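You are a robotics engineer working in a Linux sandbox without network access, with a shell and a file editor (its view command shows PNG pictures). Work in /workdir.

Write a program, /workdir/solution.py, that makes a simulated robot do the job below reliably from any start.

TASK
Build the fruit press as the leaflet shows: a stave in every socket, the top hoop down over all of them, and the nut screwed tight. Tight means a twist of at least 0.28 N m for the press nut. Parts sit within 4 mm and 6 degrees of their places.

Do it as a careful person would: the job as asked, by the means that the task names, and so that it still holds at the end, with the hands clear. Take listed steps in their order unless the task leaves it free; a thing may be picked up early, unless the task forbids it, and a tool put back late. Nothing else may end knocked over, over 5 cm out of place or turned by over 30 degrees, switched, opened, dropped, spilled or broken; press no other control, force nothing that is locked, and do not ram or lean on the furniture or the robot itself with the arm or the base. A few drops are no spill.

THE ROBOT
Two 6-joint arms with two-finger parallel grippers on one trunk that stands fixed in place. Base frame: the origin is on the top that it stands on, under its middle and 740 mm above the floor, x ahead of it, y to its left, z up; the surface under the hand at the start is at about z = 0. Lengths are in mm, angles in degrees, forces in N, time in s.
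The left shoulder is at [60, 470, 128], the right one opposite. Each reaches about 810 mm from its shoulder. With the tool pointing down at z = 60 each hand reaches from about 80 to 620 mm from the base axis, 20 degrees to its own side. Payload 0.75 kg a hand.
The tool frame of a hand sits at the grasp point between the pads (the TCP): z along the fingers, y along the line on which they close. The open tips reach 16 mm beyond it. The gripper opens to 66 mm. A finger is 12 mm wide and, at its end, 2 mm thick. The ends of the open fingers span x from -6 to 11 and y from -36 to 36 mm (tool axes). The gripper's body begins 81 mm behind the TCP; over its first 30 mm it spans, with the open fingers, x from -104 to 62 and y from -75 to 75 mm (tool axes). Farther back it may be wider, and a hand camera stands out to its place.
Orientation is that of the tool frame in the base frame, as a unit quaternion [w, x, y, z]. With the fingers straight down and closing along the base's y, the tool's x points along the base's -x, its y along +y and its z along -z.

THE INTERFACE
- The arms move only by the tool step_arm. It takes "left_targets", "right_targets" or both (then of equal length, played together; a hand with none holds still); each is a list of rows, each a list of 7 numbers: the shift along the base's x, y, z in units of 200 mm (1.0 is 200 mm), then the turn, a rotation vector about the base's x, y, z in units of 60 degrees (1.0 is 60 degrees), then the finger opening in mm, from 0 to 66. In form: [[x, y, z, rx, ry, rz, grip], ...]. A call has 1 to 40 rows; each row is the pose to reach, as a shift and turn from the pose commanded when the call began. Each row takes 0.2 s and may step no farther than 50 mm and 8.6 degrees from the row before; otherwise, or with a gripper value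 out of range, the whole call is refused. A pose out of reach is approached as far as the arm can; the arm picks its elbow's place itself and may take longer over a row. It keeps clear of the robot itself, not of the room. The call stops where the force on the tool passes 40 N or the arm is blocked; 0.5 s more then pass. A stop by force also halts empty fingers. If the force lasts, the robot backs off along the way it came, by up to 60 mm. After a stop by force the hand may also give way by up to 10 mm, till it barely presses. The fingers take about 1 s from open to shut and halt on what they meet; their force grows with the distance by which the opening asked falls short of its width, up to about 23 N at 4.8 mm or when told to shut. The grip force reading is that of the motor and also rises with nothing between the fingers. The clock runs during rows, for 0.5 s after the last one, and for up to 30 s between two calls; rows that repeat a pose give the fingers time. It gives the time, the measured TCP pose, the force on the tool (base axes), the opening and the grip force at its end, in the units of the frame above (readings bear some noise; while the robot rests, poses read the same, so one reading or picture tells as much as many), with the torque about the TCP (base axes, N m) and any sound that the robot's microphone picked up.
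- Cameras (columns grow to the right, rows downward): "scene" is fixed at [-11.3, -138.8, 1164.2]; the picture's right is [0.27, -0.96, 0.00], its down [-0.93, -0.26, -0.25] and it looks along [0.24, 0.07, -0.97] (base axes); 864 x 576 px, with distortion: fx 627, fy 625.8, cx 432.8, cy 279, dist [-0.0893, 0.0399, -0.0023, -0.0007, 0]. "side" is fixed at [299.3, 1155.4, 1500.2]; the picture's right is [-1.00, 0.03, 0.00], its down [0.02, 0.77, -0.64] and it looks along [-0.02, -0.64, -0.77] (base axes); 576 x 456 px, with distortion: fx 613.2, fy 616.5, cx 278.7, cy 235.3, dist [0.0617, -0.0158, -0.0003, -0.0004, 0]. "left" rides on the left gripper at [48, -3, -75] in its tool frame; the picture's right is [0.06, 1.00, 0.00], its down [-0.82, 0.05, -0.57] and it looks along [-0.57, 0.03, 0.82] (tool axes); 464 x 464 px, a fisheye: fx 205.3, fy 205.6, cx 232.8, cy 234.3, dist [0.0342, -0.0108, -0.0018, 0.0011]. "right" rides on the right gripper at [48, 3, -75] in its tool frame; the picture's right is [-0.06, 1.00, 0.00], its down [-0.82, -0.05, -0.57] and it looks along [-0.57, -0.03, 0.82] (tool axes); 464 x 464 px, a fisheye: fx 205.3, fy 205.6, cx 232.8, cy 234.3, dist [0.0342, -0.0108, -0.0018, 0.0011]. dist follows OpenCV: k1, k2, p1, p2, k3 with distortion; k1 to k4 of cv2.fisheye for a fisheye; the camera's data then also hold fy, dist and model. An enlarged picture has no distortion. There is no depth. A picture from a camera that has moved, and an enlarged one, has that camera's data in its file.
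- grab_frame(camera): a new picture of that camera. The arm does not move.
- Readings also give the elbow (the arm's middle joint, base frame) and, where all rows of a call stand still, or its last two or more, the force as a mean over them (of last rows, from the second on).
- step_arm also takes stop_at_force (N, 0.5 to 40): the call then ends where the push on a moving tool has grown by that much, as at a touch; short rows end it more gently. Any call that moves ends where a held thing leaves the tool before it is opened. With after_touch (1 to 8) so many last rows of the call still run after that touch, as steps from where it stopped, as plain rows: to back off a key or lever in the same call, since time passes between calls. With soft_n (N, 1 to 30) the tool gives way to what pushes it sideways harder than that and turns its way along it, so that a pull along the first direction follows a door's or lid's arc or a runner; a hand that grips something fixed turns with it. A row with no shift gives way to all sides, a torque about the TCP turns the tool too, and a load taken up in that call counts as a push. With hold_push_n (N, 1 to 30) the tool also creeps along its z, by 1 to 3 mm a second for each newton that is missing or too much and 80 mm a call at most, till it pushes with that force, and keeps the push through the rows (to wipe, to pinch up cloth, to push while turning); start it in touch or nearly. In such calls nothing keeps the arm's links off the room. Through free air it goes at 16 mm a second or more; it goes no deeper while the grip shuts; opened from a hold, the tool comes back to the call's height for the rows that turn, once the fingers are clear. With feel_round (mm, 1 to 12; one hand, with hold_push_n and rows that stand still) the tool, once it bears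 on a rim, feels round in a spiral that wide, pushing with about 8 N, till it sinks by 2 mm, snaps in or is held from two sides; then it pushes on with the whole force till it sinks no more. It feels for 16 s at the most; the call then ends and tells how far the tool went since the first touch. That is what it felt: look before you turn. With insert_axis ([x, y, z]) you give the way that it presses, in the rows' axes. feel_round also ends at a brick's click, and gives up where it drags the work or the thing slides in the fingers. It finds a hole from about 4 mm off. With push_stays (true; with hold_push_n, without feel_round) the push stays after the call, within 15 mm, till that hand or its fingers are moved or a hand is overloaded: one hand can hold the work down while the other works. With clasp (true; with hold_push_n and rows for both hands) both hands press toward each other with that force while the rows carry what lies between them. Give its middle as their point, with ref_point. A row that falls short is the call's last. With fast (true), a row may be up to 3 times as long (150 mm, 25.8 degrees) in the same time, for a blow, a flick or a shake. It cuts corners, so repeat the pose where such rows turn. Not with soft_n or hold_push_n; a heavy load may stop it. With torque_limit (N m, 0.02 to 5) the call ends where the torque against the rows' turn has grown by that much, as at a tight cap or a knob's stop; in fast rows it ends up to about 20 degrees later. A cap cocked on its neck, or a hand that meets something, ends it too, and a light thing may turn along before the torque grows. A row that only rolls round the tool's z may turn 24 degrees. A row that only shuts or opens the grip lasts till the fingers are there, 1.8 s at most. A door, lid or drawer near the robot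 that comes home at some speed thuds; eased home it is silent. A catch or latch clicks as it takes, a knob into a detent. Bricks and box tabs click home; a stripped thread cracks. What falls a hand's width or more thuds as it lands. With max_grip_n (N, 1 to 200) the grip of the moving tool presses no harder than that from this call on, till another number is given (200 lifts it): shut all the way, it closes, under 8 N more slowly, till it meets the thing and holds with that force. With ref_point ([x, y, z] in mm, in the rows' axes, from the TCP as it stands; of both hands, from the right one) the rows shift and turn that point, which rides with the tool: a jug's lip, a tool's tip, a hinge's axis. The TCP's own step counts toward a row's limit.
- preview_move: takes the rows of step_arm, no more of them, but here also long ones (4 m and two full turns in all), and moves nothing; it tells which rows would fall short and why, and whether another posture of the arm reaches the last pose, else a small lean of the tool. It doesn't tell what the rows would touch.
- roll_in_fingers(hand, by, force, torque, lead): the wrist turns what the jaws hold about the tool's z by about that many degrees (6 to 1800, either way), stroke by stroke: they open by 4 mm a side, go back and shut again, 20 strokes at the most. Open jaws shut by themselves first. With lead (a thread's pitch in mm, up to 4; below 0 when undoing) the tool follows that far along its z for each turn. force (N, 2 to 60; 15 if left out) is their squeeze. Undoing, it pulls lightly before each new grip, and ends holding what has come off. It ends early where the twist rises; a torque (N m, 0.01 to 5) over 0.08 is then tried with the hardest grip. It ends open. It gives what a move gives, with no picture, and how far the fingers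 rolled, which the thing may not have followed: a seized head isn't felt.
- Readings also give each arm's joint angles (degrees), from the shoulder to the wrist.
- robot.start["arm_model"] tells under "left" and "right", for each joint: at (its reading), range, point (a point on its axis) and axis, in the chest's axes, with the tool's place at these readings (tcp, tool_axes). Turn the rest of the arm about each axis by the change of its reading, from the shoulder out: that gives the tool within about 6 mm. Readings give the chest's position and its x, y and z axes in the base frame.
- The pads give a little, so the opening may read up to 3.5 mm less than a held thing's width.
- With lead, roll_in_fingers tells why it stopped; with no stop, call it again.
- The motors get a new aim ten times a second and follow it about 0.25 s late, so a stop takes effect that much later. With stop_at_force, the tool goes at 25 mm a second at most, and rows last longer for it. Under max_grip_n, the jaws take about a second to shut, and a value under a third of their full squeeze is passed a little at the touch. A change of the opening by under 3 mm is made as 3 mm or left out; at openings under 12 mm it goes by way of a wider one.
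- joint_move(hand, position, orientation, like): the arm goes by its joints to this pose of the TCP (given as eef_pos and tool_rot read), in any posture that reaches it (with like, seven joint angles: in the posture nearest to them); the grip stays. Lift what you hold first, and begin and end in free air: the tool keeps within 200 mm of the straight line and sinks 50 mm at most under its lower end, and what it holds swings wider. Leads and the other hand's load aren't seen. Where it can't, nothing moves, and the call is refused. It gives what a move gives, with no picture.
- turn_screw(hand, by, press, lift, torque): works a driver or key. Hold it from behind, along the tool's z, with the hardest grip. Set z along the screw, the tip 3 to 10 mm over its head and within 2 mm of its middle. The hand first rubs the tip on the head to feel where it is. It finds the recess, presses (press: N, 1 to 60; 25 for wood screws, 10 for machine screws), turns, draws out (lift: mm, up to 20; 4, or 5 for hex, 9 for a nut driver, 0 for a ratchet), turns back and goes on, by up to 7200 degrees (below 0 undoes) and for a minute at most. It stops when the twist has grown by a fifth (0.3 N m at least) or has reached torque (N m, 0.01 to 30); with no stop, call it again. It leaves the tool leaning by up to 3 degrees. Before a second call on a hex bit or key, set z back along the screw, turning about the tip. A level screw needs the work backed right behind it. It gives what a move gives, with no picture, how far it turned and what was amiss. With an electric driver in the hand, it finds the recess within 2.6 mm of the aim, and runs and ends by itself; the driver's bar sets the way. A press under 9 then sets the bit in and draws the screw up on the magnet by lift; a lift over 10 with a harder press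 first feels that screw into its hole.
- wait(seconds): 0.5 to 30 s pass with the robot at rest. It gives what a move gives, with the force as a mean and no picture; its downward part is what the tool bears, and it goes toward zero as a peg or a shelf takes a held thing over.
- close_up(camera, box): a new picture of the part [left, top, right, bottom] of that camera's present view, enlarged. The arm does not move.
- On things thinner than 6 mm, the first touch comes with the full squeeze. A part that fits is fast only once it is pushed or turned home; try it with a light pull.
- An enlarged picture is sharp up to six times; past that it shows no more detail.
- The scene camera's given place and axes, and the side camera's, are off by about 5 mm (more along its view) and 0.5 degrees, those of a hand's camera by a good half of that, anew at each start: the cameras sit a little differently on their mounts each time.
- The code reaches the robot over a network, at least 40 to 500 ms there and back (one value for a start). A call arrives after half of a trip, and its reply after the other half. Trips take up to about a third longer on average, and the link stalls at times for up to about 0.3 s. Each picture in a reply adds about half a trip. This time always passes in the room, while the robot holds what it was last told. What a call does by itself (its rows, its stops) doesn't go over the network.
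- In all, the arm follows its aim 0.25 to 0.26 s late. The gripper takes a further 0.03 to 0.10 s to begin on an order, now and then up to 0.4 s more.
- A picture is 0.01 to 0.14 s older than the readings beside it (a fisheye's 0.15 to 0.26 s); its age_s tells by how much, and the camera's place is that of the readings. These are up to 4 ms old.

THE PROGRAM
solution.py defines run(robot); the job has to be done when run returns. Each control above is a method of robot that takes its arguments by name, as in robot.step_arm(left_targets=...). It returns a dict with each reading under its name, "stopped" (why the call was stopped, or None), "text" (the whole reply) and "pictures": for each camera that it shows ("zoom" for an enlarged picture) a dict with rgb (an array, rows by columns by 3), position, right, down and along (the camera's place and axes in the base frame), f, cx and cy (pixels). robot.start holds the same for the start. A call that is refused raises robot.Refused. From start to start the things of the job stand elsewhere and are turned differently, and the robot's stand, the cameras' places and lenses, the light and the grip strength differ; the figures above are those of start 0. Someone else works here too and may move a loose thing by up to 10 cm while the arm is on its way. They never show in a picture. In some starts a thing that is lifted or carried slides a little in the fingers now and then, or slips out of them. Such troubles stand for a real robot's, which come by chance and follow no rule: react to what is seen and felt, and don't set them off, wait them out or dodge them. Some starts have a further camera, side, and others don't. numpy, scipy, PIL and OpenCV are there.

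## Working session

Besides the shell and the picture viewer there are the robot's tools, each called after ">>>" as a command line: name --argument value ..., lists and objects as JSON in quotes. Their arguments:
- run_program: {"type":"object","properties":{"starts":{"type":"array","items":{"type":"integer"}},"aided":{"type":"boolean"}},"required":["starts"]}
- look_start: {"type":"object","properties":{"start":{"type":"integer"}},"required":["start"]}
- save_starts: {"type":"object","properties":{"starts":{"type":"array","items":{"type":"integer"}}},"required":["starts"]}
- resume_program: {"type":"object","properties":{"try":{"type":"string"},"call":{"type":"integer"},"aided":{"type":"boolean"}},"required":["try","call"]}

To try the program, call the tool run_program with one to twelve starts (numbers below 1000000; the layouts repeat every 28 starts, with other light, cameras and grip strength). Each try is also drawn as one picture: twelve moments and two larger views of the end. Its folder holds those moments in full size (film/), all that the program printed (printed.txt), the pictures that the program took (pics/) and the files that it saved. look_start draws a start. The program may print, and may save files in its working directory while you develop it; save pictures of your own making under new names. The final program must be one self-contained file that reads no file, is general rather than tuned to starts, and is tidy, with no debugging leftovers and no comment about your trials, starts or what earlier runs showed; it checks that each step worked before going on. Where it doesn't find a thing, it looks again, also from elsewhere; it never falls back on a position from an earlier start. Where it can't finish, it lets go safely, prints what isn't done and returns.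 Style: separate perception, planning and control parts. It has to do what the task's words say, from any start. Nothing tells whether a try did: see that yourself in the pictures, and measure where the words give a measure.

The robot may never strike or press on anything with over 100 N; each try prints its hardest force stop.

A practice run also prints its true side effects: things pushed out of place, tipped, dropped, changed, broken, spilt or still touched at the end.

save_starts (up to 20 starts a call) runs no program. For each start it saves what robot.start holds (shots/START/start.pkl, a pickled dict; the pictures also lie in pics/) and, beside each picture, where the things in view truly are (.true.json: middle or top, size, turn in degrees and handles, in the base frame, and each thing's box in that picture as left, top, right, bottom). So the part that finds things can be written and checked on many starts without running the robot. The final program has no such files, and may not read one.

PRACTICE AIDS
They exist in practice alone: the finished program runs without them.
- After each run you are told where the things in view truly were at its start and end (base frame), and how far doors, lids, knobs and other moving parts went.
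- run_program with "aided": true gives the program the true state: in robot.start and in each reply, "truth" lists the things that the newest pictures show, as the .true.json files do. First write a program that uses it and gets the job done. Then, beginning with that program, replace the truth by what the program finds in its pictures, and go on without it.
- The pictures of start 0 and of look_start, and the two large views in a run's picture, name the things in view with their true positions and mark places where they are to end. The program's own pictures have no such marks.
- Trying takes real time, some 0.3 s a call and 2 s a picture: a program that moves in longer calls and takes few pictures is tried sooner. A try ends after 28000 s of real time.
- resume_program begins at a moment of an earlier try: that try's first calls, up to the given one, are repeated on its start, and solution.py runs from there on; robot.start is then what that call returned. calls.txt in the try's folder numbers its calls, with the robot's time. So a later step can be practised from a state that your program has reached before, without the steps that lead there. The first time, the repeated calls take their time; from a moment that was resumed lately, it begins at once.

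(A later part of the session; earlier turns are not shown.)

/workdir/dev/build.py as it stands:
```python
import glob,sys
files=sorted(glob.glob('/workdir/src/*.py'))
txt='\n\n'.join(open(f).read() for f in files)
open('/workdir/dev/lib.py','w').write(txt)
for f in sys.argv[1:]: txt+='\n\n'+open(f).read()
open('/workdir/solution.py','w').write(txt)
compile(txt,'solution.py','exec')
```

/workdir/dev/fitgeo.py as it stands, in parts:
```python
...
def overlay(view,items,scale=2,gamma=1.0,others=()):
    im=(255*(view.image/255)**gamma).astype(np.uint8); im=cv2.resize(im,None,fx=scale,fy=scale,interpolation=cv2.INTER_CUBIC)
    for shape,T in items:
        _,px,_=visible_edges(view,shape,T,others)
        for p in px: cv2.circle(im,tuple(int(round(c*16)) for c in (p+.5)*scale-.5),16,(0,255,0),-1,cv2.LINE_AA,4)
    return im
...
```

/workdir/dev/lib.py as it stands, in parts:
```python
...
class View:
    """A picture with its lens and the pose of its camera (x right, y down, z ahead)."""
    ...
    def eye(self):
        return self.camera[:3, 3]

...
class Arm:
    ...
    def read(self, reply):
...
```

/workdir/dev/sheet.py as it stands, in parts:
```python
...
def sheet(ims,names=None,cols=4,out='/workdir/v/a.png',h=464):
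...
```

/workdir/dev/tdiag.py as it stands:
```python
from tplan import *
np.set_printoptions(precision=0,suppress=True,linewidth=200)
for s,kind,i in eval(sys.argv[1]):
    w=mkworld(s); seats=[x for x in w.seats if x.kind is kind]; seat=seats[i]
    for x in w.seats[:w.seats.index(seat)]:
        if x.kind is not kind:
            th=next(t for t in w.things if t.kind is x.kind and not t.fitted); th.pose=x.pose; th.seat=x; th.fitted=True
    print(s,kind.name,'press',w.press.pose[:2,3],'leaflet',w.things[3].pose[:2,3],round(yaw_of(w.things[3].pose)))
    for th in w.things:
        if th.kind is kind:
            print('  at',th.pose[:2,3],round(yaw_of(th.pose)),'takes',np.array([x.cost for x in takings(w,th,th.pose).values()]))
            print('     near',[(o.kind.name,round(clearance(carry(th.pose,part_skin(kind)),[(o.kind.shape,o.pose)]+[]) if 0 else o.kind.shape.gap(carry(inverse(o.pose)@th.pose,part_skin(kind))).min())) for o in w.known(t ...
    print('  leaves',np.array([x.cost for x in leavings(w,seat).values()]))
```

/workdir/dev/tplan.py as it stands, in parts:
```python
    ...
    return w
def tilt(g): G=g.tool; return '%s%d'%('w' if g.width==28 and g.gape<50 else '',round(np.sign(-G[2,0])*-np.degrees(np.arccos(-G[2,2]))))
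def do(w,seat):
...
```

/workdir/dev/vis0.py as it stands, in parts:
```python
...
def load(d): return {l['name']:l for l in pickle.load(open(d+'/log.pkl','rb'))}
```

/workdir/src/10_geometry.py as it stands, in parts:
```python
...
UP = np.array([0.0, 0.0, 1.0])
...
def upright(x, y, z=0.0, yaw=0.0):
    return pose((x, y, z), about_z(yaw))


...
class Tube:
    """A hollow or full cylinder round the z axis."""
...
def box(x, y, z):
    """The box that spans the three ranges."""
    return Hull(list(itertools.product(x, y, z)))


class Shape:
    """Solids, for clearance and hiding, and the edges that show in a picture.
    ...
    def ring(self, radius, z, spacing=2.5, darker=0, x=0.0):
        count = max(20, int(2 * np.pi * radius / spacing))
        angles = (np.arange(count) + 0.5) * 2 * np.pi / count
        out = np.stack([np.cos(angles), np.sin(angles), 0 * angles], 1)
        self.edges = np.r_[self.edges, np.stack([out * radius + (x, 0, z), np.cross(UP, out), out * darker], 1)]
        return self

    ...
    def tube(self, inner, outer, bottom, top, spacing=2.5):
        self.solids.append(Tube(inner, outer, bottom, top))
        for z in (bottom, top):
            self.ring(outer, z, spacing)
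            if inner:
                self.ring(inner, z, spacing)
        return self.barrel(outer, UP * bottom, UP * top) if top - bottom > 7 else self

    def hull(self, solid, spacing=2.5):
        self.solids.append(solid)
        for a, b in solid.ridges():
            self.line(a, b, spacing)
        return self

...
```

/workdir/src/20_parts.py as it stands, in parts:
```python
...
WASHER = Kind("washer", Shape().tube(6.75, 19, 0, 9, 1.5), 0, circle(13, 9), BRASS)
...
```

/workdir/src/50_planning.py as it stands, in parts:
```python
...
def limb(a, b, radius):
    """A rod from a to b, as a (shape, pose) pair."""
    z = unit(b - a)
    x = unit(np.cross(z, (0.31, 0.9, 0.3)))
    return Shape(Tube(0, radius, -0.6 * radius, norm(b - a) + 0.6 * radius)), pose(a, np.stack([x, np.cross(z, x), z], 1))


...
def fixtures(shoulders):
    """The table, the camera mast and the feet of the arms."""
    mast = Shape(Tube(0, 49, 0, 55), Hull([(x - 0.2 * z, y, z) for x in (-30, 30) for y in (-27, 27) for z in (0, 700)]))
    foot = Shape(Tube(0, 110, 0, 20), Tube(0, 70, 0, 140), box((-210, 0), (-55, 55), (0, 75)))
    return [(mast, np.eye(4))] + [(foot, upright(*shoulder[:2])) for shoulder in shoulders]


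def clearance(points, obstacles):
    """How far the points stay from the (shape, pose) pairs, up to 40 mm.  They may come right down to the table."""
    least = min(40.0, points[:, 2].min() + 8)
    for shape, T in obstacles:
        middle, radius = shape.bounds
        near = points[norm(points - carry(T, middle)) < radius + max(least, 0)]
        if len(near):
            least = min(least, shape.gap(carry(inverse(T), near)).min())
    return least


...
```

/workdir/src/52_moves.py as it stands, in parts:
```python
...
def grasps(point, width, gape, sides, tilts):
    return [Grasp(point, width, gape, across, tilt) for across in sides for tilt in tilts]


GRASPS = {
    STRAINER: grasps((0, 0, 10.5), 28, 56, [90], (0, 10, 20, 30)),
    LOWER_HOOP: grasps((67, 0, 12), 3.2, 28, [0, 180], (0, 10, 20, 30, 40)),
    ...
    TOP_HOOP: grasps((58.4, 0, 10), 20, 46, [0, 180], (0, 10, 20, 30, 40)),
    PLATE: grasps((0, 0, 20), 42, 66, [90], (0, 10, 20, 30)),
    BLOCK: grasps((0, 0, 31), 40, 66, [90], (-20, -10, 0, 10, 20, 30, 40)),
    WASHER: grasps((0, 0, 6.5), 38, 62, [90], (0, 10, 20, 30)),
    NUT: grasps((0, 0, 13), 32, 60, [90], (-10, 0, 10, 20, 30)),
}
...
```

```bash
cd /workdir; grep -v "^    #" runs/012_start0/log.txt | cut -c1-150 | sed -n 1,140p
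```

```text
  grip=True l [  6.3 317.9 299. ] lean 1.3 w44.1 c1 t12 +1 
  travel l [-26.8  45.7 251.2] lean 15.5 w66.1 c4 t18 +2 
  travel l [-72.8  44.  248. ] lean 23.2 w66.1 c6 t25 +1 
  travel l [-68.4 121.3 248.7] lean 34.8 w66.1 c8 t31 +1 
  travel l [ 11.6  67.5 245.8] lean 18.8 w66.1 c10 t37 +1 
  grip=True r [ -13.1 -494.1  321.8] lean 1.5 w44.1 c12 t39 +1 
  travel l [ -5.4 442.6 327. ] lean 2.2 w66.1 c14 t47 +1 
  travel r [-23.1 -46.6 249.2] lean 15.3 w66.1 c16 t53 +3 
  travel r [  2.2 -86.4 251.7] lean 22.9 w66.1 c18 t60 +1 
  travel r [ -63.2 -124.3  249.7] lean 34.7 w66.1 c20 t66 +1 
  travel r [-63.7 -27.6 247.1] lean 18.9 w66.1 c22 t72 +1 
CHECKPOINT call 23
MOVE strainer disc right tilt 20 cost 6.0 drop 48  from [ 207.7 -320.2    0. ] to [ 0.  0. 40.] (2.5s)
  travel r [-105.1 -342.8   71.8] lean 19.9 w56.0 c24 t80 +1 
  slide=True r [-108.1 -341.1   44. ] lean 19.8 w56.0 c26 t82 +1 [ 0.2 -0.1 -0.1  0.  -0.3 -0. ]
  slide=True r [-107.9 -342.7   24.2] lean 19.9 w56.0 c27 t84 +1 [ 0.  -0.1  0.2 -0.2  1.3 -0.2]
  trim=True r [-107.1 -341.1   21.8] lean 20.1 w56.0 c29 t86 +1 [ 0.1  0.2 -0.2 -0.7  0.3  0.2]
  grip=True r [-107.  -341.3   21.6] lean 20.1 w27.6 c30 t88 +1 
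  slide=True r [-106.8 -340.3   30.9] lean 0.3 w27.6 c31 t91 +1 [ 0.3  0.2 -0.2 -0.1 -1.   1. ]
  travel r [ 26.7  46.6 216.3] lean 7.9 w27.6 c33 t99 +1 
  slide=True r [  0.9  -1.  208.9] lean 0.5 w27.6 c36 t102 +1 [ 0.4 -0.1 -0.  -0.9  1.  -0.9]
  slide=True r [ -0.8  -0.2 198.8] lean 0.7 w27.6 c37 t104 +1 [-0.1 -0.2 -0.   0.4 -0.4 -0.8]
  trim=True r [ -0.1  -0.8 196.4] lean 0.8 w27.6 c41 t110 +4 [-0.1  0.1  0.1 -0.2  0.1  1.6]
  enter=True r [  0.1   0.3 185.9] lean 0.3 w27.3 c42 t112 +6 
  slide=True r [-0.  -2.1 84.5] lean 0.2 w27.3 c43 t116 +1 [ 0.2 -0.1  0.2  0.   2.   3.5]
  grip=True r [-0.5 -2.  84.2] lean 0.3 w36.4 c44 t117 +1 
  slide=True r [ -0.6  -0.6 138.5] lean 20.8 w36.4 c45 t119 +1 [-1.   0.2 -0.5 -0.  -2.  -8.6]
CHECKPOINT call 46
MOVE lower hoop left tilt 20 cost 2.9 drop 5  from [564.3 347.4   0. ] to [ 0.  0. 62.] (2.7s)
  travel r [  -6.6 -503.9  322.1] lean 1.5 w66.1 c47 t131 +1 
  travel l [270.3 387.7  75.7] lean 20.1 w28.0 c48 t135 +2 
  slide=True l [271.4 391.4  44.5] lean 20.0 w28.0 c50 t138 +1 [-0.3  0.   0.1  0.5  1.5  1. ]
  slide=True l [272.  394.9  25.1] lean 20.1 w28.0 c51 t140 +1 [-0.1  0.1  0.2 -0.2 -2.   0.4]
  trim=True l [272.1 393.8  22.9] lean 20.1 w28.0 c55 t145 +3 [ 0.   0.1  0.2 -0.1 -1.   0.6]
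  grip=True l [271.9 393.7  22.8] lean 20.1 w2.8 c56 t146 +1 
  slide=True l [253.2 328.8  27.4] lean 0.7 w2.8 c57 t149 +1 [ 0.  -0.7 -0.   1.9 -0.   4.8]
  travel l [-0.4 -0.1 90.4] lean 0.5 w2.8 c60 t160 +2 
  slide=True l [-0.2 -1.3 90.4] lean 0.8 w3.1 c63 t164 +1 [ 0.8  0.2  0.2  0.2  1.4 -7.1]
  slide=True l [ 1.5 -3.9 90.5] lean 2.6 w3.1 c64 t166 +1 [  1.8   0.7  -0.   -0.9   3.1 -17.2]
  trim=False l [ 0.7  0.1 74. ] lean 1.4 w2.8 c71 t175 +7 [-0.2  0.9 -0.3 -0.3 -0.6 -0.9]
  enter=True l [-0.6  1.3 61.5] lean 0.8 w2.8 c72 t178 +9 
  slide=True l [-1.8  2.4 65.1] lean 0.5 w2.8 c73 t179 +1 [-0.4 -0.3 -0.1  1.8 -2.3  1.9]
  grip=True l [-1.9  1.5 66.8] lean 0.3 w10.8 c74 t180 +1 
  slide=True l [ 55.6  34.7 114.9] lean 19.7 w10.8 c75 t183 +1 [ 0.1 -0.1 -0.4  2.1 -0.9 -1.8]
CHECKPOINT call 76
MOVE stave right tilt 40 cost 5.9 drop 0  from [264.5 158.6   6. ] to [ 17.8 -54.8  40. ] (0.5s)
  travel l [ -8.2 443.  328.4] lean 1.7 w66.1 c77 t191 +1 
  travel r [-47.9 130.3 168.3] lean 40.3 w25.9 c78 t199 +2 
  slide=True r [-42.6 129.6 132.4] lean 39.8 w25.9 c81 t203 +1 [ 0.3 -0.1  0.2  0.4  0.3  5.2]
  slide=True r [-42.1 129.5 114.2] lean 39.8 w25.9 c82 t205 +1 [ 0.2 -0.2  0.  -0.   0.5  3.4]
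  trim=True r [-42.5 129.1 114.5] lean 39.7 w25.9 c83 t205 +0 [ 0.3 -0.3  0.   0.5  0.3  1.2]
  grip=True r [-42.2 129.1 114.6] lean 39.8 w9.1 c84 t207 +1 
  slide=True r [-41.8 135.8  43.5] lean 0.5 w9.1 c85 t210 +1 [-0.5  0.2  0.3 -1.  -1.3 -5.3]
  travel r [ 17.5 -57.8  87.9] lean 0.8 w9.1 c88 t223 +2 
  slide=True r [ 18.2 -56.2  85.9] lean 0.2 w9.1 c91 t226 +1 [-0.2  0.1 -0.2 -0.1  1.8 -0.9]
  slide=True r [ 18.2 -53.4  66.1] lean 0.5 w9.1 c92 t228 +1 [ 0.2 -0.1 -0.2 -0.4 -1.   0.8]
  trim=False r [ 17.  -55.9  64.5] lean 0.2 w9.1 c99 t238 +7 [ 0.5 -0.1 -0.2  1.   1.8  2.4]
  enter=True r [ 17.6 -55.1  52.5] lean 0.7 w9.1 c100 t240 +9 
  slide=True r [ 19.8 -54.3  40.5] lean 0.3 w9.1 c101 t242 +1 [-0.   0.3 -0.1 -1.5 -0.4 -2. ]
  grip=True r [ 18.9 -54.8  39.8] lean 0.2 w17.8 c102 t243 +1 
  slide=True r [ 15.  -54.4 172.7] lean 40.0 w17.8 c103 t246 +1 [-0.2  0.2 -0.1 -0.7 -2.1 -1.4]
CHECKPOINT call 104
MOVE stave left tilt 20 cost 5.0 drop 0  from [314.4 163.7   6. ] to [ 46.6 -33.9  40. ] (0.5s)
  travel r [  -4.7 -501.6  324.7] lean 1.3 w66.1 c105 t255 +1 
  travel l [  1.5 138.6 165.3] lean 19.7 w25.9 c106 t260 +2 
  slide=True l [  2.2 141.7 139.5] lean 20.2 w25.9 c108 t262 +1 [ 0.2 -0.   0.2  0.5  1.9 -1. ]
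  slide=True l [  3.3 142.7 118. ] lean 20.0 w25.9 c109 t265 +1 [ 0.   0.1  0.2 -0.6  0.8  0.5]
  trim=True l [  3.7 143.  117.5] lean 20.0 w25.9 c112 t268 +2 [-0.   0.2 -0.3 -0.7  0.1 -1. ]
  grip=True l [  3.4 142.6 117.6] lean 20.2 w9.1 c113 t270 +1 
  slide=True l [  3.1 140.2  37.2] lean 0.4 w9.1 c114 t272 +1 [ 0.1 -0.2 -0.   0.3  1.4  0.9]
  travel l [ 46.8 -33.5  91.3] lean 0.2 w9.1 c116 t281 +1 
  slide=True l [ 46.8 -32.6  85.3] lean 0.1 w9.1 c119 t284 +1 [-0.1 -0.   0.1 -0.3 -1.1 -0.3]
  slide=True l [ 47.  -34.6  66.5] lean 0.6 w9.1 c120 t286 +1 [ 0.1 -0.1  0.2 -0.1  0.1  0.4]
  trim=True l [ 47.  -34.6  66.5] lean 0.6 w9.1 c120 t286 +0 [ 0.1 -0.1  0.2  0.1  0.2  0.4]
  enter=True l [ 46.4 -32.3  44.8] lean 1.4 w9.1 c121 t289 +2 
  slide=True l [ 47.  -33.7  40.9] lean 0.1 w9.1 c122 t290 +1 [ 0.1  0.1  0.4 -0.2 -0.2 -2.4]
  grip=True l [ 46.9 -33.7  40.6] lean 0.1 w17.8 c123 t291 +1 
  slide=True l [ 47.5 -33.1 176. ] lean 20.0 w17.8 c124 t294 +1 [-0.3 -0.2 -0.  -0.4 -0.2  0.4]
CHECKPOINT call 125
MOVE stave left tilt 10 cost 2.0 drop 0  from [359.2 168.1   6. ] to [57.6  0.  40. ] (0.3s)
  travel l [ 47.3 142.8 163.9] lean 9.7 w25.9 c126 t300 +1 
  slide=True l [ 46.1 144.8 139.5] lean 9.9 w25.9 c128 t303 +1 [-0.1  0.1  0.1  0.5  0.4 -1.1]
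  slide=True l [ 47.8 145.5 118.4] lean 9.9 w25.9 c129 t305 +1 [-0.1  0.2  0.  -1.2 -0.2  0.1]
  trim=True l [ 46.5 145.2 116.1] lean 9.8 w25.9 c131 t307 +1 [-0.2 -0.5  0.1  0.4 -0.3  0.3]
  grip=True l [ 46.4 145.7 116.2] lean 9.9 w9.1 c132 t309 +1 
  slide=True l [ 44.5 145.3  39.3] lean 0.6 w9.1 c133 t312 +1 [ 0.2 -0.2 -0.2 -0.1  0.9 -1.2]
  travel l [57.5  0.4 92.2] lean 0.1 w9.1 c135 t319 +1 
  slide=True l [58.2  0.2 85.2] lean 0.2 w9.1 c138 t323 +1 [-0.   0.2 -0.  -0.2 -0.1 -0.2]
  slide=True l [58.2  0.1 67.5] lean 0.6 w9.1 c139 t325 +1 [-0.2  0.2 -0.2  0.1 -0.3 -0.6]
  trim=True l [58.2  0.1 67.5] lean 0.6 w9.1 c139 t325 +0 [-0.2  0.2 -0.2 -0.1 -0.6 -0.6]
  enter=True l [57.7  2.5 49.2] lean 1.1 w9.1 c140 t327 +2 
  slide=True l [58.1  0.8 41.5] lean 0.0 w9.1 c141 t329 +1 [ 0.  -0.  -0.2 -0.6 -0.8 -3. ]
  grip=True l [58.1  0.  42.5] lean 0.2 w17.8 c142 t330 +1 
  slide=True l [ 58.2  -0.7 176. ] lean 9.8 w17.8 c143 t332 +1 [-0.1 -0.2 -0.1 -0.1 -0.1  0.2]
CHECKPOINT call 144
MOVE stave left tilt 10 cost 1.6 drop 0  from [404.  172.5   6. ] to [46.6 33.9 40. ] (0.3s)
  travel l [ 92.2 148.  164. ] lean 10.0 w25.9 c145 t339 +1 
  slide=True l [ 92.8 150.3 140.5] lean 9.9 w25.9 c147 t341 +1 [-0.1 -0.  -0.1 -0.9 -0.  -2.1]
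  slide=True l [ 92.5 151.4 120.1] lean 9.7 w25.9 c148 t344 +1 [-0.3  0.2 -0.2 -0.6 -1.2 -1.7]
  trim=True l [ 91.9 150.1 116.3] lean 9.8 w25.9 c151 t347 +2 [-0.1 -0.3  0.   0.2  0.2  0.1]
  grip=True l [ 92.  149.8 116.8] lean 9.9 w9.1 c152 t348 +1 
  slide=True l [ 93.2 150.3  38.8] lean 0.5 w9.1 c153 t351 +1 [ 0.1  0.4  0.1 -1.1  0.8 -0.3]
  travel l [46.5 34.  93. ] lean 0.3 w9.1 c155 t359 +1 
  slide=True l [46.  35.3 83.5] lean 0.0 w9.1 c158 t362 +1 [-0.  -0.  -0.   0.5 -1.4  1.5]
  slide=True l [46.5 33.  68.4] lean 0.6 w9.1 c159 t364 +1 [ 0.  -0.2 -0.   0.3  0.2 -1.5]
  trim=True l [46.8 33.2 67.6] lean 0.6 w9.1 c164 t371 +5 [-0.2  0.1  0.1  0.3  0.1 -0.7]
  enter=True l [46.6 35.7 50.1] lean 1.4 w9.1 c165 t373 +7 
  slide=True l [48.1 32.8 41.9] lean 0.4 w9.1 c166 t375 +1 [-0.1  0.4  0.2 -0.9  1.2 -3.4]
  grip=True l [48.  31.4 42.4] lean 0.5 w17.8 c167 t376 +1 
  slide=True l [ 49.3  27.8 180.2] lean 10.9 w17.8 c168 t378 +1 [ 0.6  0.3  0.  -1.   1.8 -3.5]
CHECKPOINT call 169
MOVE stave left tilt 0 cost 1.6 drop 0  from [194.7 252.5   6. ] to [17.8 54.8 40. ] (0.3s)
  travel l [-117.6  223.8  166.3] lean 0.1 w25.9 c170 t385 +1 
  slide=True l [-111.9  226.1  139.4] lean 0.2 w25.9 c173 t388 +1 [ 0.1  0.2 -0.1  0.1  1.  -1.4]
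  slide=True l [-111.5  227.2  117.2] lean 0.3 w25.9 c174 t390 +1 [-0.  -0.3  0.4 -0.3 -0.1  0.8]
  trim=True l [-110.9  226.8  116.8] lean 0.2 w25.9 c175 t390 +0 [ 0.1 -0.2  0.3 -0.7  0.5 -0.8]
  grip=True l [-110.8  227.6  116.7] lean 0.2 w9.1 c176 t392 +1 
  slide=True l [-110.2  230.6   37.6] lean 0.1 w9.1 c177 t395 +1 [ 0.1  0.1  0.1 -0.6  1.1  0.3]
  travel l [18.1 56.  92.6] lean 0.2 w9.1 c179 t404 +1 
  slide=True l [17.6 54.7 83.2] lean 0.3 w9.1 c182 t408 +1 [-0.2 -0.3 -0.  -0.3  0.4  1.8]
  slide=True l [18.4 54.1 67.8] lean 0.7 w9.1 c183 t409 +1 [ 0.  -0.2 -0.1 -0.5 -0.1 -0.9]
  trim=True l [18.4 54.1 67.8] lean 0.7 w9.1 c183 t409 +0 [ 0.  -0.2 -0.1 -0.1  0.  -0.9]
  enter=True l [18.  56.  50.7] lean 1.1 w9.1 c184 t412 +2 
  slide=True l [18.2 55.5 41.8] lean 0.1 w9.1 c185 t413 +1 [-0.1  0.   0.  -0.3 -0.5 -3.3]
  grip=True l [17.7 55.6 41.6] lean 0.1 w17.8 c186 t415 +1 
  slide=True l [ 21.7  54.  175. ] lean 0.4 w17.8 c187 t417 +1 [-0.   0.1  0.  -0.3  0.1  1.1]
CHECKPOINT call 188
MOVE stave left tilt 10 cost 2.6 drop 0  from [448.8 176.9   6. ] to [-17.8 -54.8  40. ] (0.3s)
  travel l [137.3 152.  167.8] lean 10.2 w25.9 c189 t425 +1 
  slide=True l [136.2 155.4 140.6] lean 10.1 w25.9 c191 t427 +1 [ 0.1  0.   0.2  0.   0.4 -2.1]
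  slide=True l [136.3 155.4 118.6] lean 10.2 w25.9 c192 t430 +1 [ 0.2  0.   0.2 -0.1  0.4 -0.1]
  trim=True l [136.5 155.7 116.2] lean 10.0 w25.9 c194 t432 +1 [ 0.  -0.4 -0.1  0.1 -0.1  0.3]
  grip=True l [136.4 155.8 116. ] lean 10.0 w9.1 c195 t433 +1 
  slide=True l [135.6 156.7  37.1] lean 0.1 w9.1 c196 t436 +1 [-0.  -0.   0.3 -0.2  0.4  0.7]
  travel l [-18.5 -54.7  92.8] lean 0.1 w9.1 c198 t445 +1 
  slide=True l [-17.7 -54.1  85.3] lean 0.2 w9.1 c201 t449 +1 [-0.1 -0.1  0.  -0.2 -0.4 -0.3]
  slide=True l [-16.5 -55.7  67.5] lean 0.5 w9.1 c202 t451 +1 [-0.1 -0.  -0.1 -1.1  0.5 -0.6]
  trim=True l [-17.8 -55.   64.9] lean 0.7 w9.1 c208 t459 +6 [ 0.1 -0.   0.   0.3 -0.4  2. ]
  enter=True l [-18.9 -54.5  52.4] lean 0.5 w9.1 c209 t461 +8 
  slide=True l [-18.5 -54.6  40.9] lean 0.1 w9.1 c210 t463 +1 [-0.1 -0.  -0.1  0.7 -0.1 -2.4]
```

```bash
cd /workdir; grep -v "^    #" runs/012_start0/log.txt | cut -c1-130 | sed -n 205,400p
```

```text
  travel l [-17.4  54.1  93. ] lean 0.4 w9.1 c296 t643 +2 
  slide=True l [-17.5  56.1  84.5] lean 0.4 w9.1 c299 t647 +1 [-0.3 -0.3 -0.3 -0.8 -0.7  0.5]
  slide=True l [-16.8  55.   66.7] lean 0.6 w9.1 c300 t649 +1 [-0.2 -0.1  0.  -0.7 -0.6  0.1]
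  trim=True l [-17.8  53.7  66.6] lean 0.9 w9.1 c301 t650 +1 [0.1 0.  0.2 0.5 0.3 0.2]
  enter=True l [-20.4  56.1  49.9] lean 1.2 w9.1 c302 t652 +3 
  slide=True l [-18.7  54.9  40.9] lean 0.2 w9.1 c303 t654 +1 [ 0.1  0.2  0.2  1.3 -0.3 -2.4]
  grip=True l [-18.4  55.   40.9] lean 0.2 w17.8 c304 t655 +1 
  slide=True l [-16.3  56.6 176.8] lean 0.4 w17.8 c305 t657 +1 [ 0.   0.2 -0.   0.6 -0.4  0.1]
CHECKPOINT call 306
MOVE top hoop right tilt 10 cost 2.1 drop 0  from [ 382.4 -415.6    0. ] to [  0.   0. 139.] (0.5s)
  travel l [ -7.3 438.9 328.9] lean 2.3 w66.1 c307 t665 +1 
  travel r [  69.9 -498.2   70.6] lean 9.6 w45.8 c308 t669 +2 
  slide=True r [  77.5 -495.4   45.1] lean 10.0 w45.8 c310 t672 +1 [ 0.3  0.  -0.3 -0.2  1.  -1.7]
  slide=True r [  78.1 -494.2   23.2] lean 10.2 w45.8 c311 t674 +1 [ 0.1  0.2 -0.4 -0.9 -0.1  0.2]
  trim=True r [  79.  -493.9   22. ] lean 10.2 w45.8 c314 t678 +2 [ 0.3  0.2  0.2 -0.7 -0.5 -0.6]
  grip=True r [  78.5 -493.6   22. ] lean 10.1 w19.9 c315 t679 +1 
  slide=True r [  76.  -435.8   30.7] lean 0.6 w19.9 c316 t682 +1 [-0.  -0.4  0.2  0.3  0.6  1.5]
  travel r [ -1.3   0.2 167. ] lean 0.3 w19.9 c318 t692 +1 
  slide=True r [  0.1   0.  164.8] lean 0.3 w19.9 c321 t695 +1 [ 0.2 -0.2 -0.1 -0.2 -0.1  1.1]
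  slide=True r [  0.1   0.  156.9] lean 0.7 w19.9 c322 t697 +1 [-0.1 -0.1 -0.1 -0.3 -0.2 -0.8]
  trim=True r [  0.1   0.  156.9] lean 0.7 w19.9 c322 t697 +0 [-0.1 -0.1 -0.1 -0.2 -0.2 -0.9]
  enter=True r [ -0.5   1.  138.8] lean 0.9 w19.9 c323 t699 +2 
  slide=True r [ -0.2   1.4 137. ] lean 0.1 w19.9 c324 t701 +1 [ 0.1 -0.  -0.1  0.1 -1.5  0.5]
  grip=True r [  0.3   2.  139.1] lean 0.3 w28.0 c325 t702 +1 
  slide=True r [ 32.  -47.  187.8] lean 10.6 w28.0 c326 t704 +1 [-0.3  0.2  0.3 -0.7 -1.2 -2.4]
CHECKPOINT call 327
MOVE press plate left tilt 10 cost 4.5 drop 66  from [ 132.7 -110.     0. ] to [ 0.  0. 55.] (6.1s)
  travel r [  -2.4 -497.5  331.2] lean 2.4 w65.8 c328 t718 +1 
  travel l [-178.8 -134.    79.7] lean 9.7 w66.1 c329 t728 +2 
  slide=True l [-175.1 -133.    53.9] lean 10.1 w66.1 c331 t730 +1 [ 0.1  0.  -0.3 -1.2 -0.5 -0.4]
  slide=True l [-176.2 -133.6   34.3] lean 10.0 w66.1 c332 t732 +1 [-0.   0.  -0.1 -0.1  0.1 -0.8]
  trim=True l [-176.  -133.3   31.9] lean 10.2 w66.1 c336 t737 +3 [ 0.2  0.3 -0.4 -0.3  0.2 -0.5]
  grip=True l [-176.7 -133.5   31.4] lean 10.3 w40.9 c337 t739 +1 
  slide=True l [-177.3 -130.9   29.5] lean 0.2 w40.9 c338 t742 +1 [-0.3 -0.   0.1  0.7 -0.9  2. ]
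  travel l [  6.2 -62.2 222.7] lean 6.4 w40.9 c340 t748 +1 
  slide=True l [ -0.9   0.9 206.6] lean 0.1 w40.9 c343 t753 +1 [ 0.1  0.  -0.3  0.9 -0.9  1.4]
  slide=True l [  0.3   1.8 197.4] lean 0.4 w40.9 c344 t754 +1 [-0.6  0.1 -0.2 -0.6 -0.9  0.6]
  trim=False l [  0.9   1.6 197. ] lean 0.9 w40.9 c351 t764 +7 [-0.1  0.4 -0.  -1.2 -0.9  0.9]
  enter=True l [  1.6  -0.1 181.8] lean 1.0 w40.9 c352 t766 +9 
  slide=True l [ -1.4   0.3 120.5] lean 0.4 w40.9 c353 t769 +1 [-0.1 -0.4 -0.1  1.3 -0.3  0.5]
  grip=True l [ -1.6   0.2 120.3] lean 0.3 w49.7 c354 t770 +1 
  slide=True l [ -1.4  -0.2 174.3] lean 9.9 w49.7 c355 t773 +1 [-0.1 -0.2 -0.1  1.  -1.6  1.2]
CHECKPOINT call 356
MOVE press block left tilt 10 cost 3.6 drop 30  from [134.2  13.6   0. ] to [ 0.  0. 80.] (0.9s)
  travel l [-177.   -11.7   91.9] lean 10.0 w65.8 c357 t782 +1 
  slide=True l [-176.5  -10.2   65.1] lean 9.9 w65.8 c359 t784 +1 [ 0.1 -0.2  0.1 -0.2  1.3 -0.7]
  slide=True l [-176.5   -9.3   44.1] lean 9.8 w65.8 c360 t786 +1 [ 0.1 -0.2  0.  -0.2  0.5  0.3]
  trim=True l [-176.1   -9.1   43.3] lean 9.9 w65.8 c361 t786 +0 [ 0.1 -0.2  0.  -0.1  0.  -0.9]
  grip=True l [-176.1   -9.2   43.1] lean 9.8 w39.2 c362 t789 +1 
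  slide=True l [-178.    -8.1   29.1] lean 0.2 w39.2 c363 t792 +1 [-0.1 -0.  -0.   0.2 -0.8  2.6]
  travel l [ 48.8   2.  217.4] lean 3.7 w39.2 c365 t800 +1 
  slide=True l [  1.1  -1.5 209.5] lean 0.4 w39.2 c368 t805 +1 [ 0.1  0.4  0.  -0.9  1.4 -1.5]
  slide=True l [ -0.2   0.2 199.6] lean 0.7 w39.2 c369 t807 +1 [-0.   0.1 -0.1 -0.1  0.5 -1.7]
  trim=True l [ -0.6   1.  198.3] lean 0.5 w39.2 c375 t815 +6 [-0.1 -0.2  0.   0.3 -0.3 -0.4]
  enter=True l [  1.6  -0.4 178.7] lean 1.1 w39.2 c376 t817 +8 
  slide=True l [  0.4   0.2 114.3] lean 0.6 w39.2 c377 t820 +1 [ 0.6  0.1  0.1 -0.4 -0.5 -4.3]
  grip=True l [  1.1  -1.1 114. ] lean 1.0 w48.3 c378 t822 +1 
  slide=True l [  1.   -2.6 186.1] lean 11.6 w48.3 c379 t824 +1 [ 0.5  0.4  0.3 -0.2  0.6 -5.1]
CHECKPOINT call 380
MOVE press block right tilt 30 cost 6.8 drop 0  from [ 461.  -166.8    0. ] to [  0.   0. 119.] (0.2s)
  travel l [-12.6 439.2 328.6] lean 1.7 w66.1 c381 t832 +1 
  travel r [ 149.7 -192.8   95.3] lean 29.9 w65.8 c382 t837 +2 
  slide=True r [ 151.7 -191.4   65.9] lean 30.5 w65.8 c384 t840 +1 [-0.4  0.3  0.1  0.6 -1.  -1.7]
  slide=True r [ 153.5 -192.7   44.2] lean 30.5 w65.8 c385 t842 +1 [-0.4  0.3  0.4 -1.2  0.3 -0. ]
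  trim=True r [ 153.3 -192.7   43.5] lean 30.3 w65.8 c386 t842 +0 [-0.3  0.1  0.3 -0.2  0.  -1.3]
  grip=True r [ 153.5 -193.5   42.5] lean 30.2 w39.5 c387 t845 +1 
  slide=True r [ 152.9 -192.3   27.6] lean 0.7 w39.5 c388 t848 +1 [ 0.2 -0.7  0.5  1.3  0.9  3.4]
  travel r [  0.3 -51.6 216.6] lean 0.4 w39.5 c390 t856 +1 
  slide=True r [ -0.6   0.1 207. ] lean 0.2 w39.5 c393 t860 +1 [-0.1 -0.1 -0.3  0.5 -0.   1. ]
  slide=True r [  0.4   0.  199.1] lean 0.7 w39.5 c394 t862 +1 [-0.   0.2 -0.3 -0.4 -0.6 -1.1]
  trim=False r [ -0.2  -0.4 193.7] lean 0.2 w39.5 c401 t872 +7 [ 0.6  0.  -0.   0.  -0.2  4.3]
  enter=True r [  0.5   2.3 178.7] lean 1.3 w39.5 c402 t874 +9 
  slide=True r [  0.5   1.3 121.3] lean 0.4 w39.5 c403 t877 +1 [-0.4 -0.  -0.  -0.5 -1.1 -3.8]
  grip=True r [  1.2   1.9 122.1] lean 0.6 w48.6 c404 t878 +1 
  slide=True r [ -1.9   1.3 191.8] lean 30.2 w48.6 c405 t881 +1 [-0.   0.1  0.2 -0.1 -0.4 -3. ]
CHECKPOINT call 406
MOVE washer left tilt 10 cost 2.4 drop 6  from [ 74.5 187.9   0. ] to [  0.   0. 158.] (0.5s)
  travel r [   0.5 -501.1  329.5] lean 1.9 w66.1 c407 t890 +1 
  travel l [-236.5  162.6   67.1] lean 10.0 w61.9 c408 t895 +2 
  slide=True l [-236.6  161.3   41.3] lean 10.0 w61.9 c410 t898 +1 [-0.  -0.2 -0.2  1.2  1.5 -1.4]
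  slide=True l [-234.1  162.9   19.6] lean 10.1 w61.9 c411 t900 +1 [ 0.  -0.1 -0.2 -1.3 -0.1  0.4]
  trim=True l [-234.9  163.2   17.5] lean 9.9 w61.9 c413 t902 +1 [-0.1 -0.1 -0.2 -0.4 -0.8  0.4]
  grip=True l [-235.   163.1   17.5] lean 9.9 w37.1 c414 t904 +1 
  slide=True l [-235.8  164.4   32. ] lean 0.3 w37.1 c415 t906 +1 [-0.1 -0.1  0.1  0.7 -0.7 -0. ]
  travel l [-43.3 -24.6 215.8] lean 0.2 w37.1 c417 t912 +1 
  slide=True l [ -0.9  -0.7 208.6] lean 0.2 w37.1 c420 t917 +1 [ 0.2  0.   0.3  0.9  0.7 -0.6]
  slide=True l [ -0.2  -0.3 198.4] lean 0.9 w37.1 c421 t918 +1 [ 0.1  0.2  0.  -0.1  1.  -0.5]
  trim=True l [ -0.4   0.8 200. ] lean 1.0 w37.1 c427 t927 +6 [ 0.3  0.1  0.1  0.1 -0.2 -2.1]
  enter=True l [  0.3   0.7 180.1] lean 1.6 w37.1 c428 t929 +8 
  slide=True l [  0.2   0.2 165.4] lean 0.2 w37.1 c429 t931 +1 [ 0.2  0.   0.1 -0.2 -0.2 -1.4]
  grip=True l [  0.5  -0.  165.1] lean 0.4 w46.2 c430 t932 +1 
  slide=True l [  1.2  -1.6 205.8] lean 10.6 w46.2 c431 t935 +1 [ 0.3  0.1 -0.  -0.2  0.7  0.5]
CHECKPOINT call 432
MOVE press nut left tilt 10 cost 2.6 drop 0  from [380.9 357.1   0. ] to [  0.   0. 167.] (0.1s)
  travel l [ 71.2 334.   74.6] lean 10.2 w60.2 c433 t944 +1 
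  slide=True l [ 71.9 337.9  46.5] lean 10.0 w60.2 c435 t946 +1 [ 0.1  0.   0.  -0.   0.4 -0.1]
  slide=True l [ 72.4 337.5  26.8] lean 10.1 w60.2 c436 t948 +1 [ 0.2  0.1  0.1 -0.5  0.8 -0.4]
  trim=True l [ 71.9 338.1  24. ] lean 9.7 w60.2 c438 t950 +1 [ 0.1 -0.3 -0.2  0.5  0.6  0.4]
  grip=True l [ 71.7 338.   24. ] lean 9.7 w31.5 c439 t952 +1 
  slide=True l [ 71.3 337.3  32.6] lean 0.2 w31.5 c440 t954 +1 [ 0.  -0.1 -0.1 -0.6  0.5 -0.7]
  travel l [ -0.  -49.2 216.7] lean 5.5 w31.5 c442 t962 +1 
  slide=True l [ -1.3   0.2 208.9] lean 0.1 w31.5 c445 t967 +1 [ 0.1 -0.1 -0.1  1.3 -0.3 -0.9]
  slide=True l [ -0.1   1.1 198.2] lean 0.8 w31.5 c446 t969 +1 [ 0.   0.1 -0.3 -0.2 -0.4 -0.2]
  trim=True l [ -0.    0.9 198.2] lean 1.1 w31.5 c450 t975 +4 [ 0.4 -0.   0.1 -0.3 -0.2 -0.2]
  enter=True l [  0.2  -0.1 185.8] lean 0.5 w31.5 c451 t977 +6 
```

View /workdir/shots/6/pics/000_side.png

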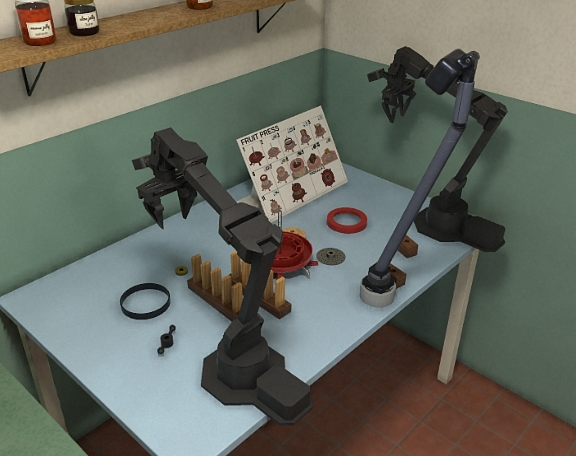

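```bash
cd /workdir/dev; python3 build.py >/dev/null; cat > t4.py <<'E'
from fitgeo import *; import pickle
ims=[];names=[]
for s in range(28):
    st=pickle.load(open('/workdir/shots/%d/start.pkl'%s,'rb')); P=st['pictures']
    print(s,np.round(P['scene']['position']), np.round(P['side']['position']) if 'side' in P else None, np.round(st['chest position']))
E
python3 t4.py
```

```text
0 [ -11. -139. 1164.] [ 299. 1155. 1500.] [ -0.  -0. 128.]
1 [ -16.  193. 1219.] [ 638. -461. 1047.] [  0.   0. 128.]
2 [ -60.   17. 1264.] [-199.  654.  933.] [ -0.  -0. 128.]
3 [-108. -145. 1252.] [-292.  580.  955.] [  0.  -0. 128.]
4 [ -28.   48. 1171.] [  27. -614. 1007.] [  0.   0. 128.]
5 [  -9.  -29. 1590.] [-255. -661.  983.] [  0.  -0. 128.]
6 [ 266. -155. 1216.] [-758. 1196. 1121.] [  0.  -0. 128.]
7 [ -48.  -28. 1225.] [ 654. 1833. 1483.] [ -0.   0. 128.]
8 [-196.   86. 1541.] [-194.  530.  969.] [  0.   0. 128.]
9 [  28. -289. 1230.] [632. 641. 837.] [ -0.   0. 128.]
10 [-147. -145. 1245.] [ 660. -571. 1055.] [ -0.  -0. 128.]
11 [-166. -221. 1571.] [  36. -610. 1060.] [ -0.   0. 128.]
12 [-160.  -41. 1213.] [-475.  595.  777.] [ -0.  -0. 128.]
13 [-117.   86. 1214.] [-215. -517.  976.] [  0.  -0. 128.]
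14 [ 137.  -32. 1299.] [-192.  521. 1075.] [  0.  -0. 128.]
15 [-136. -108. 1193.] [-504.  724. 1094.] [  0.  -0. 128.]
16 [-138. -137. 1566.] [-277. -444.  970.] [  0.   0. 128.]
17 [-184.  -51. 1165.] [-378.  852. 1014.] [ -0.   0. 128.]
18 [ 390.   78. 1238.] [-145. -508. 1059.] [ -0.   0. 128.]
19 [  50. -149. 1206.] [-564.  988.  878.] [ -0.  -0. 128.]
20 [-144.  -48. 1182.] [-395.  773. 1148.] [  0.  -0. 128.]
21 [-179.   64. 1246.] [-262.  611. 1016.] [ -0.  -0. 128.]
22 [   6. -165. 1207.] [-298. -605.  791.] [ -0.   0. 128.]
23 [-125. -185. 1144.] [-365.  593.  715.] [ -0.   0. 128.]
24 [ -30.  -38. 1247.] [-199. 1011. 1242.] [ -0.  -0. 128.]
25 [ -18. -120. 1163.] [527. 733. 772.] [ -0.   0. 128.]
26 [-156.  -92. 1198.] [-414.  566.  770.] [  0.   0. 128.]
27 [ -32.  179. 1237.] [-236. -381. 1072.] [  0.   0. 128.]
```

```bash
cd /workdir/dev; cat > t4.py <<'E'
from fitgeo import *; import pickle
ims=[];names=[]
mast=Shape().tube(0,49,0,55,6)
for z in range(60,701,80): mast.ring(20,z,6,x=-0.2*z)
foot=Shape().tube(0,105,0,10,6).tube(0,66,0,80,6).tube(0,52,80,150,6).hull(box((-210,-60),(-55,55),(0,60)),6)
for s in (1,2,7,9,10,25,12,6):
    st=pickle.load(open('/workdir/shots/%d/start.pkl'%s,'rb')); P=st['pictures']
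    v=View(P['side']); im=overlay(v,[(mast,np.eye(4)),(foot,upright(60,470)),(foot,upright(60,-470))],scale=2)
    ims.append(im); names.append(s)
sheet(ims[:4],names,cols=2,h=700)
E
python3 t4.py
```

```text
(no output)
```

View /workdir/v/a.png

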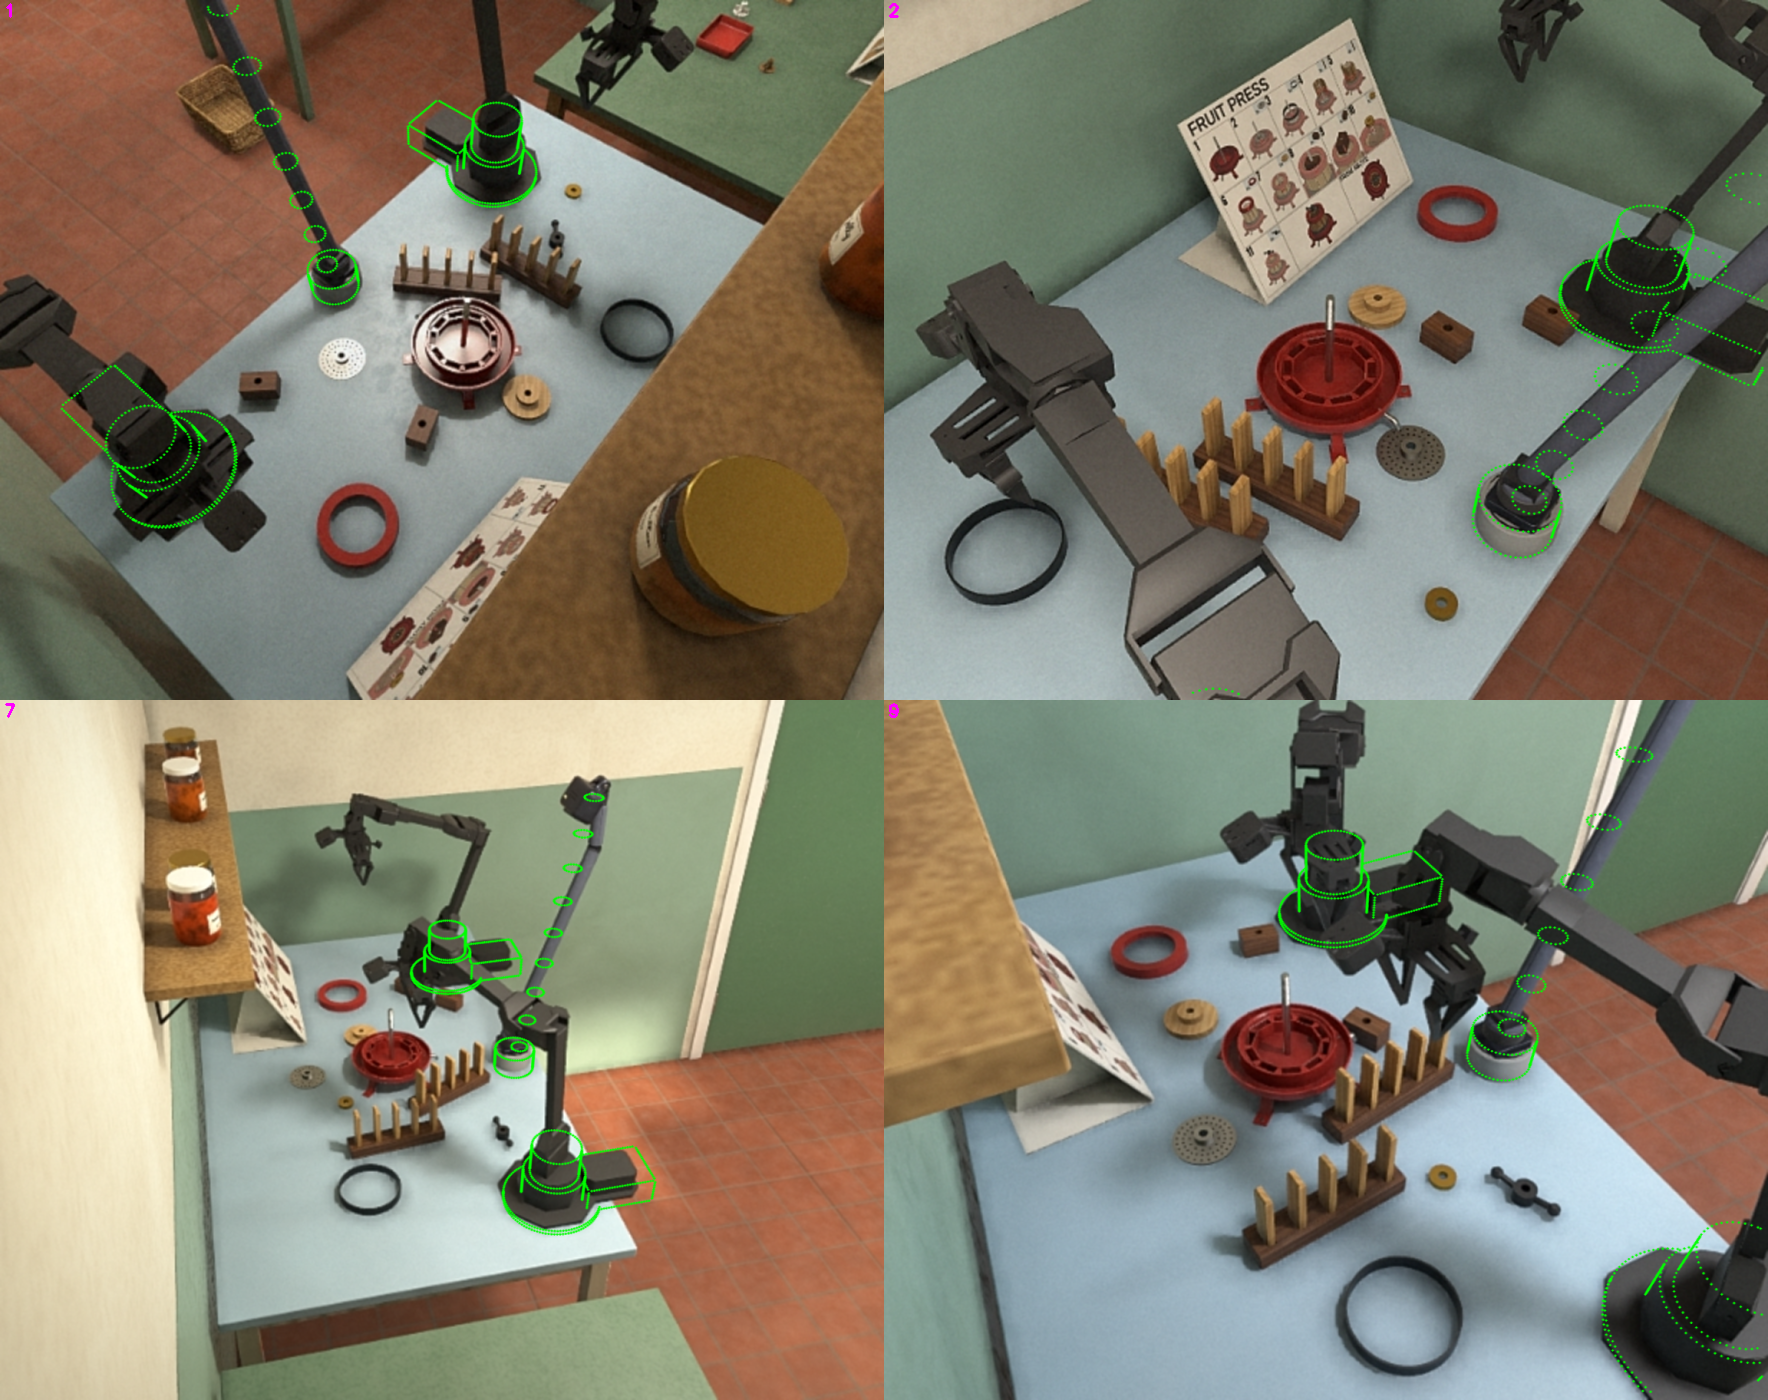

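```bash
cd /workdir; python3 - <<'E'
import re
p='src/50_planning.py'; s=open(p).read()
a=s.index('    mast = Shape(Tube(0, 49'); b=s.index('def clearance')
s=s[:a]+'''    mast = [(Shape(Tube(0, 49, 0, 58), Tube(0, 38, 58, 95)), np.eye(4)), limb(UP * 80, np.array([-180, 0, 680]), 21)]
    foot = Shape(Tube(0, 106, 0, 9), Tube(0, 66, 0, 80), Tube(0, 52, 80, 150), box((-190, 0), (-55, 55), (0, 60)))
    return mast + [(foot, upright(*shoulder[:2])) for shoulder in shoulders]


'''+s[b:]
open(p,'w').write(s)
p='src/52_moves.py'; s=open(p).read()
s=s.replace("STRAINER: grasps((0, 0, 10.5), 28, 56, [90], (0, 10, 20, 30))","STRAINER: grasps((0, 0, 10.5), 28, 56, [90], (-20, 0, 10, 20, 30))")
s=s.replace("PLATE: grasps((0, 0, 20), 42, 66, [90], (0, 10, 20, 30))","PLATE: grasps((0, 0, 20), 42, 66, [90], (-20, 0, 10, 20, 30))")
s=s.replace("(-20, -10, 0, 10, 20, 30, 40)),\n    WASHER: grasps((0, 0, 6.5), 38, 62, [90], (0, 10, 20, 30))","range(-40, 41, 10)),\n    WASHER: grasps((0, 0, 6.5), 38, 62, [90], (-30, -15, 0, 10, 20, 30))")
s=s.replace("NUT: grasps((0, 0, 13), 32, 60, [90], (-10, 0, 10, 20, 30))","NUT: grasps((0, 0, 13), 32, 60, [90], range(-30, 31, 10)) + grasps((0, 0, 13), 32, 60, [60, 120], (-20, 0, 20))")
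open(p,'w').write(s)
E
python3 dev/build.py; cd dev; export OMP_NUM_THREADS=1; sed -i "s/np.sign(-G\[2,0\])\*-np/np.sign(-G[2,0])*np/" tplan.py; timeout 500 python3 tdiag.py "[(2,NUT,0),(6,BLOCK,0),(22,BLOCK,0),(24,WASHER,0)]"
```

```text
2 press nut press [323. -21.] leaflet [ 520. -321.] 1
  at [127. 342.] 23 takes [ 1.  1.  1.  2.  2.  3.  3.  1.  1.  3.  1.  1.  3. inf inf inf inf inf inf inf inf inf inf inf inf inf]
     near []
  leaves [ 3.  3. inf inf inf  1.  1.  3. inf  1.  3. inf  1.  2.  2.  3. inf  1.  1.  0.  2. inf  1.  2. inf  1.]
6 press block press [319.  86.] leaflet [ 501. -267.] -1
  at [ 10. -89.] 169 takes [inf inf inf inf inf inf inf inf inf inf inf inf inf inf inf inf inf inf]
     near []
  at [  69. -247.] 160 takes [inf inf inf inf inf inf inf inf inf  1.  1.  1.  1.  1.  1.  2.  3.  3.]
     near []
  leaves [ 4.  4.  4.  3.  2.  2.  2.  3.  4.  5.  6. inf inf inf inf inf inf  3.]
22 press block press [310.  39.] leaflet [ 543. -294.] -6
  at [436.  32.] 90 takes [inf inf inf inf inf inf inf inf inf inf inf inf inf inf inf inf inf inf]
     near [('press', 4), ('lower hoop', 44), ('stave', 35), ('stave', 43), ('stave', 35)]
  at [  96. -324.] 66 takes [inf inf inf inf inf inf inf inf inf  1.  1.  1.  1.  1.  1.  3. inf inf]
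     near []
  leaves [ 4.  4.  4.  4.  4.  2.  2.  3.  4.  4.  4.  5. inf inf inf  4.  2.  3.]
24 washer press [310. 136.] leaflet [ 545. -192.] -2
  at [177. 435.] 0 takes [ 1.  1.  1. inf inf inf inf inf inf inf inf inf]
     near []
  leaves [ 2.  1.  1.  1.  1.  1. inf inf inf inf inf inf]
```

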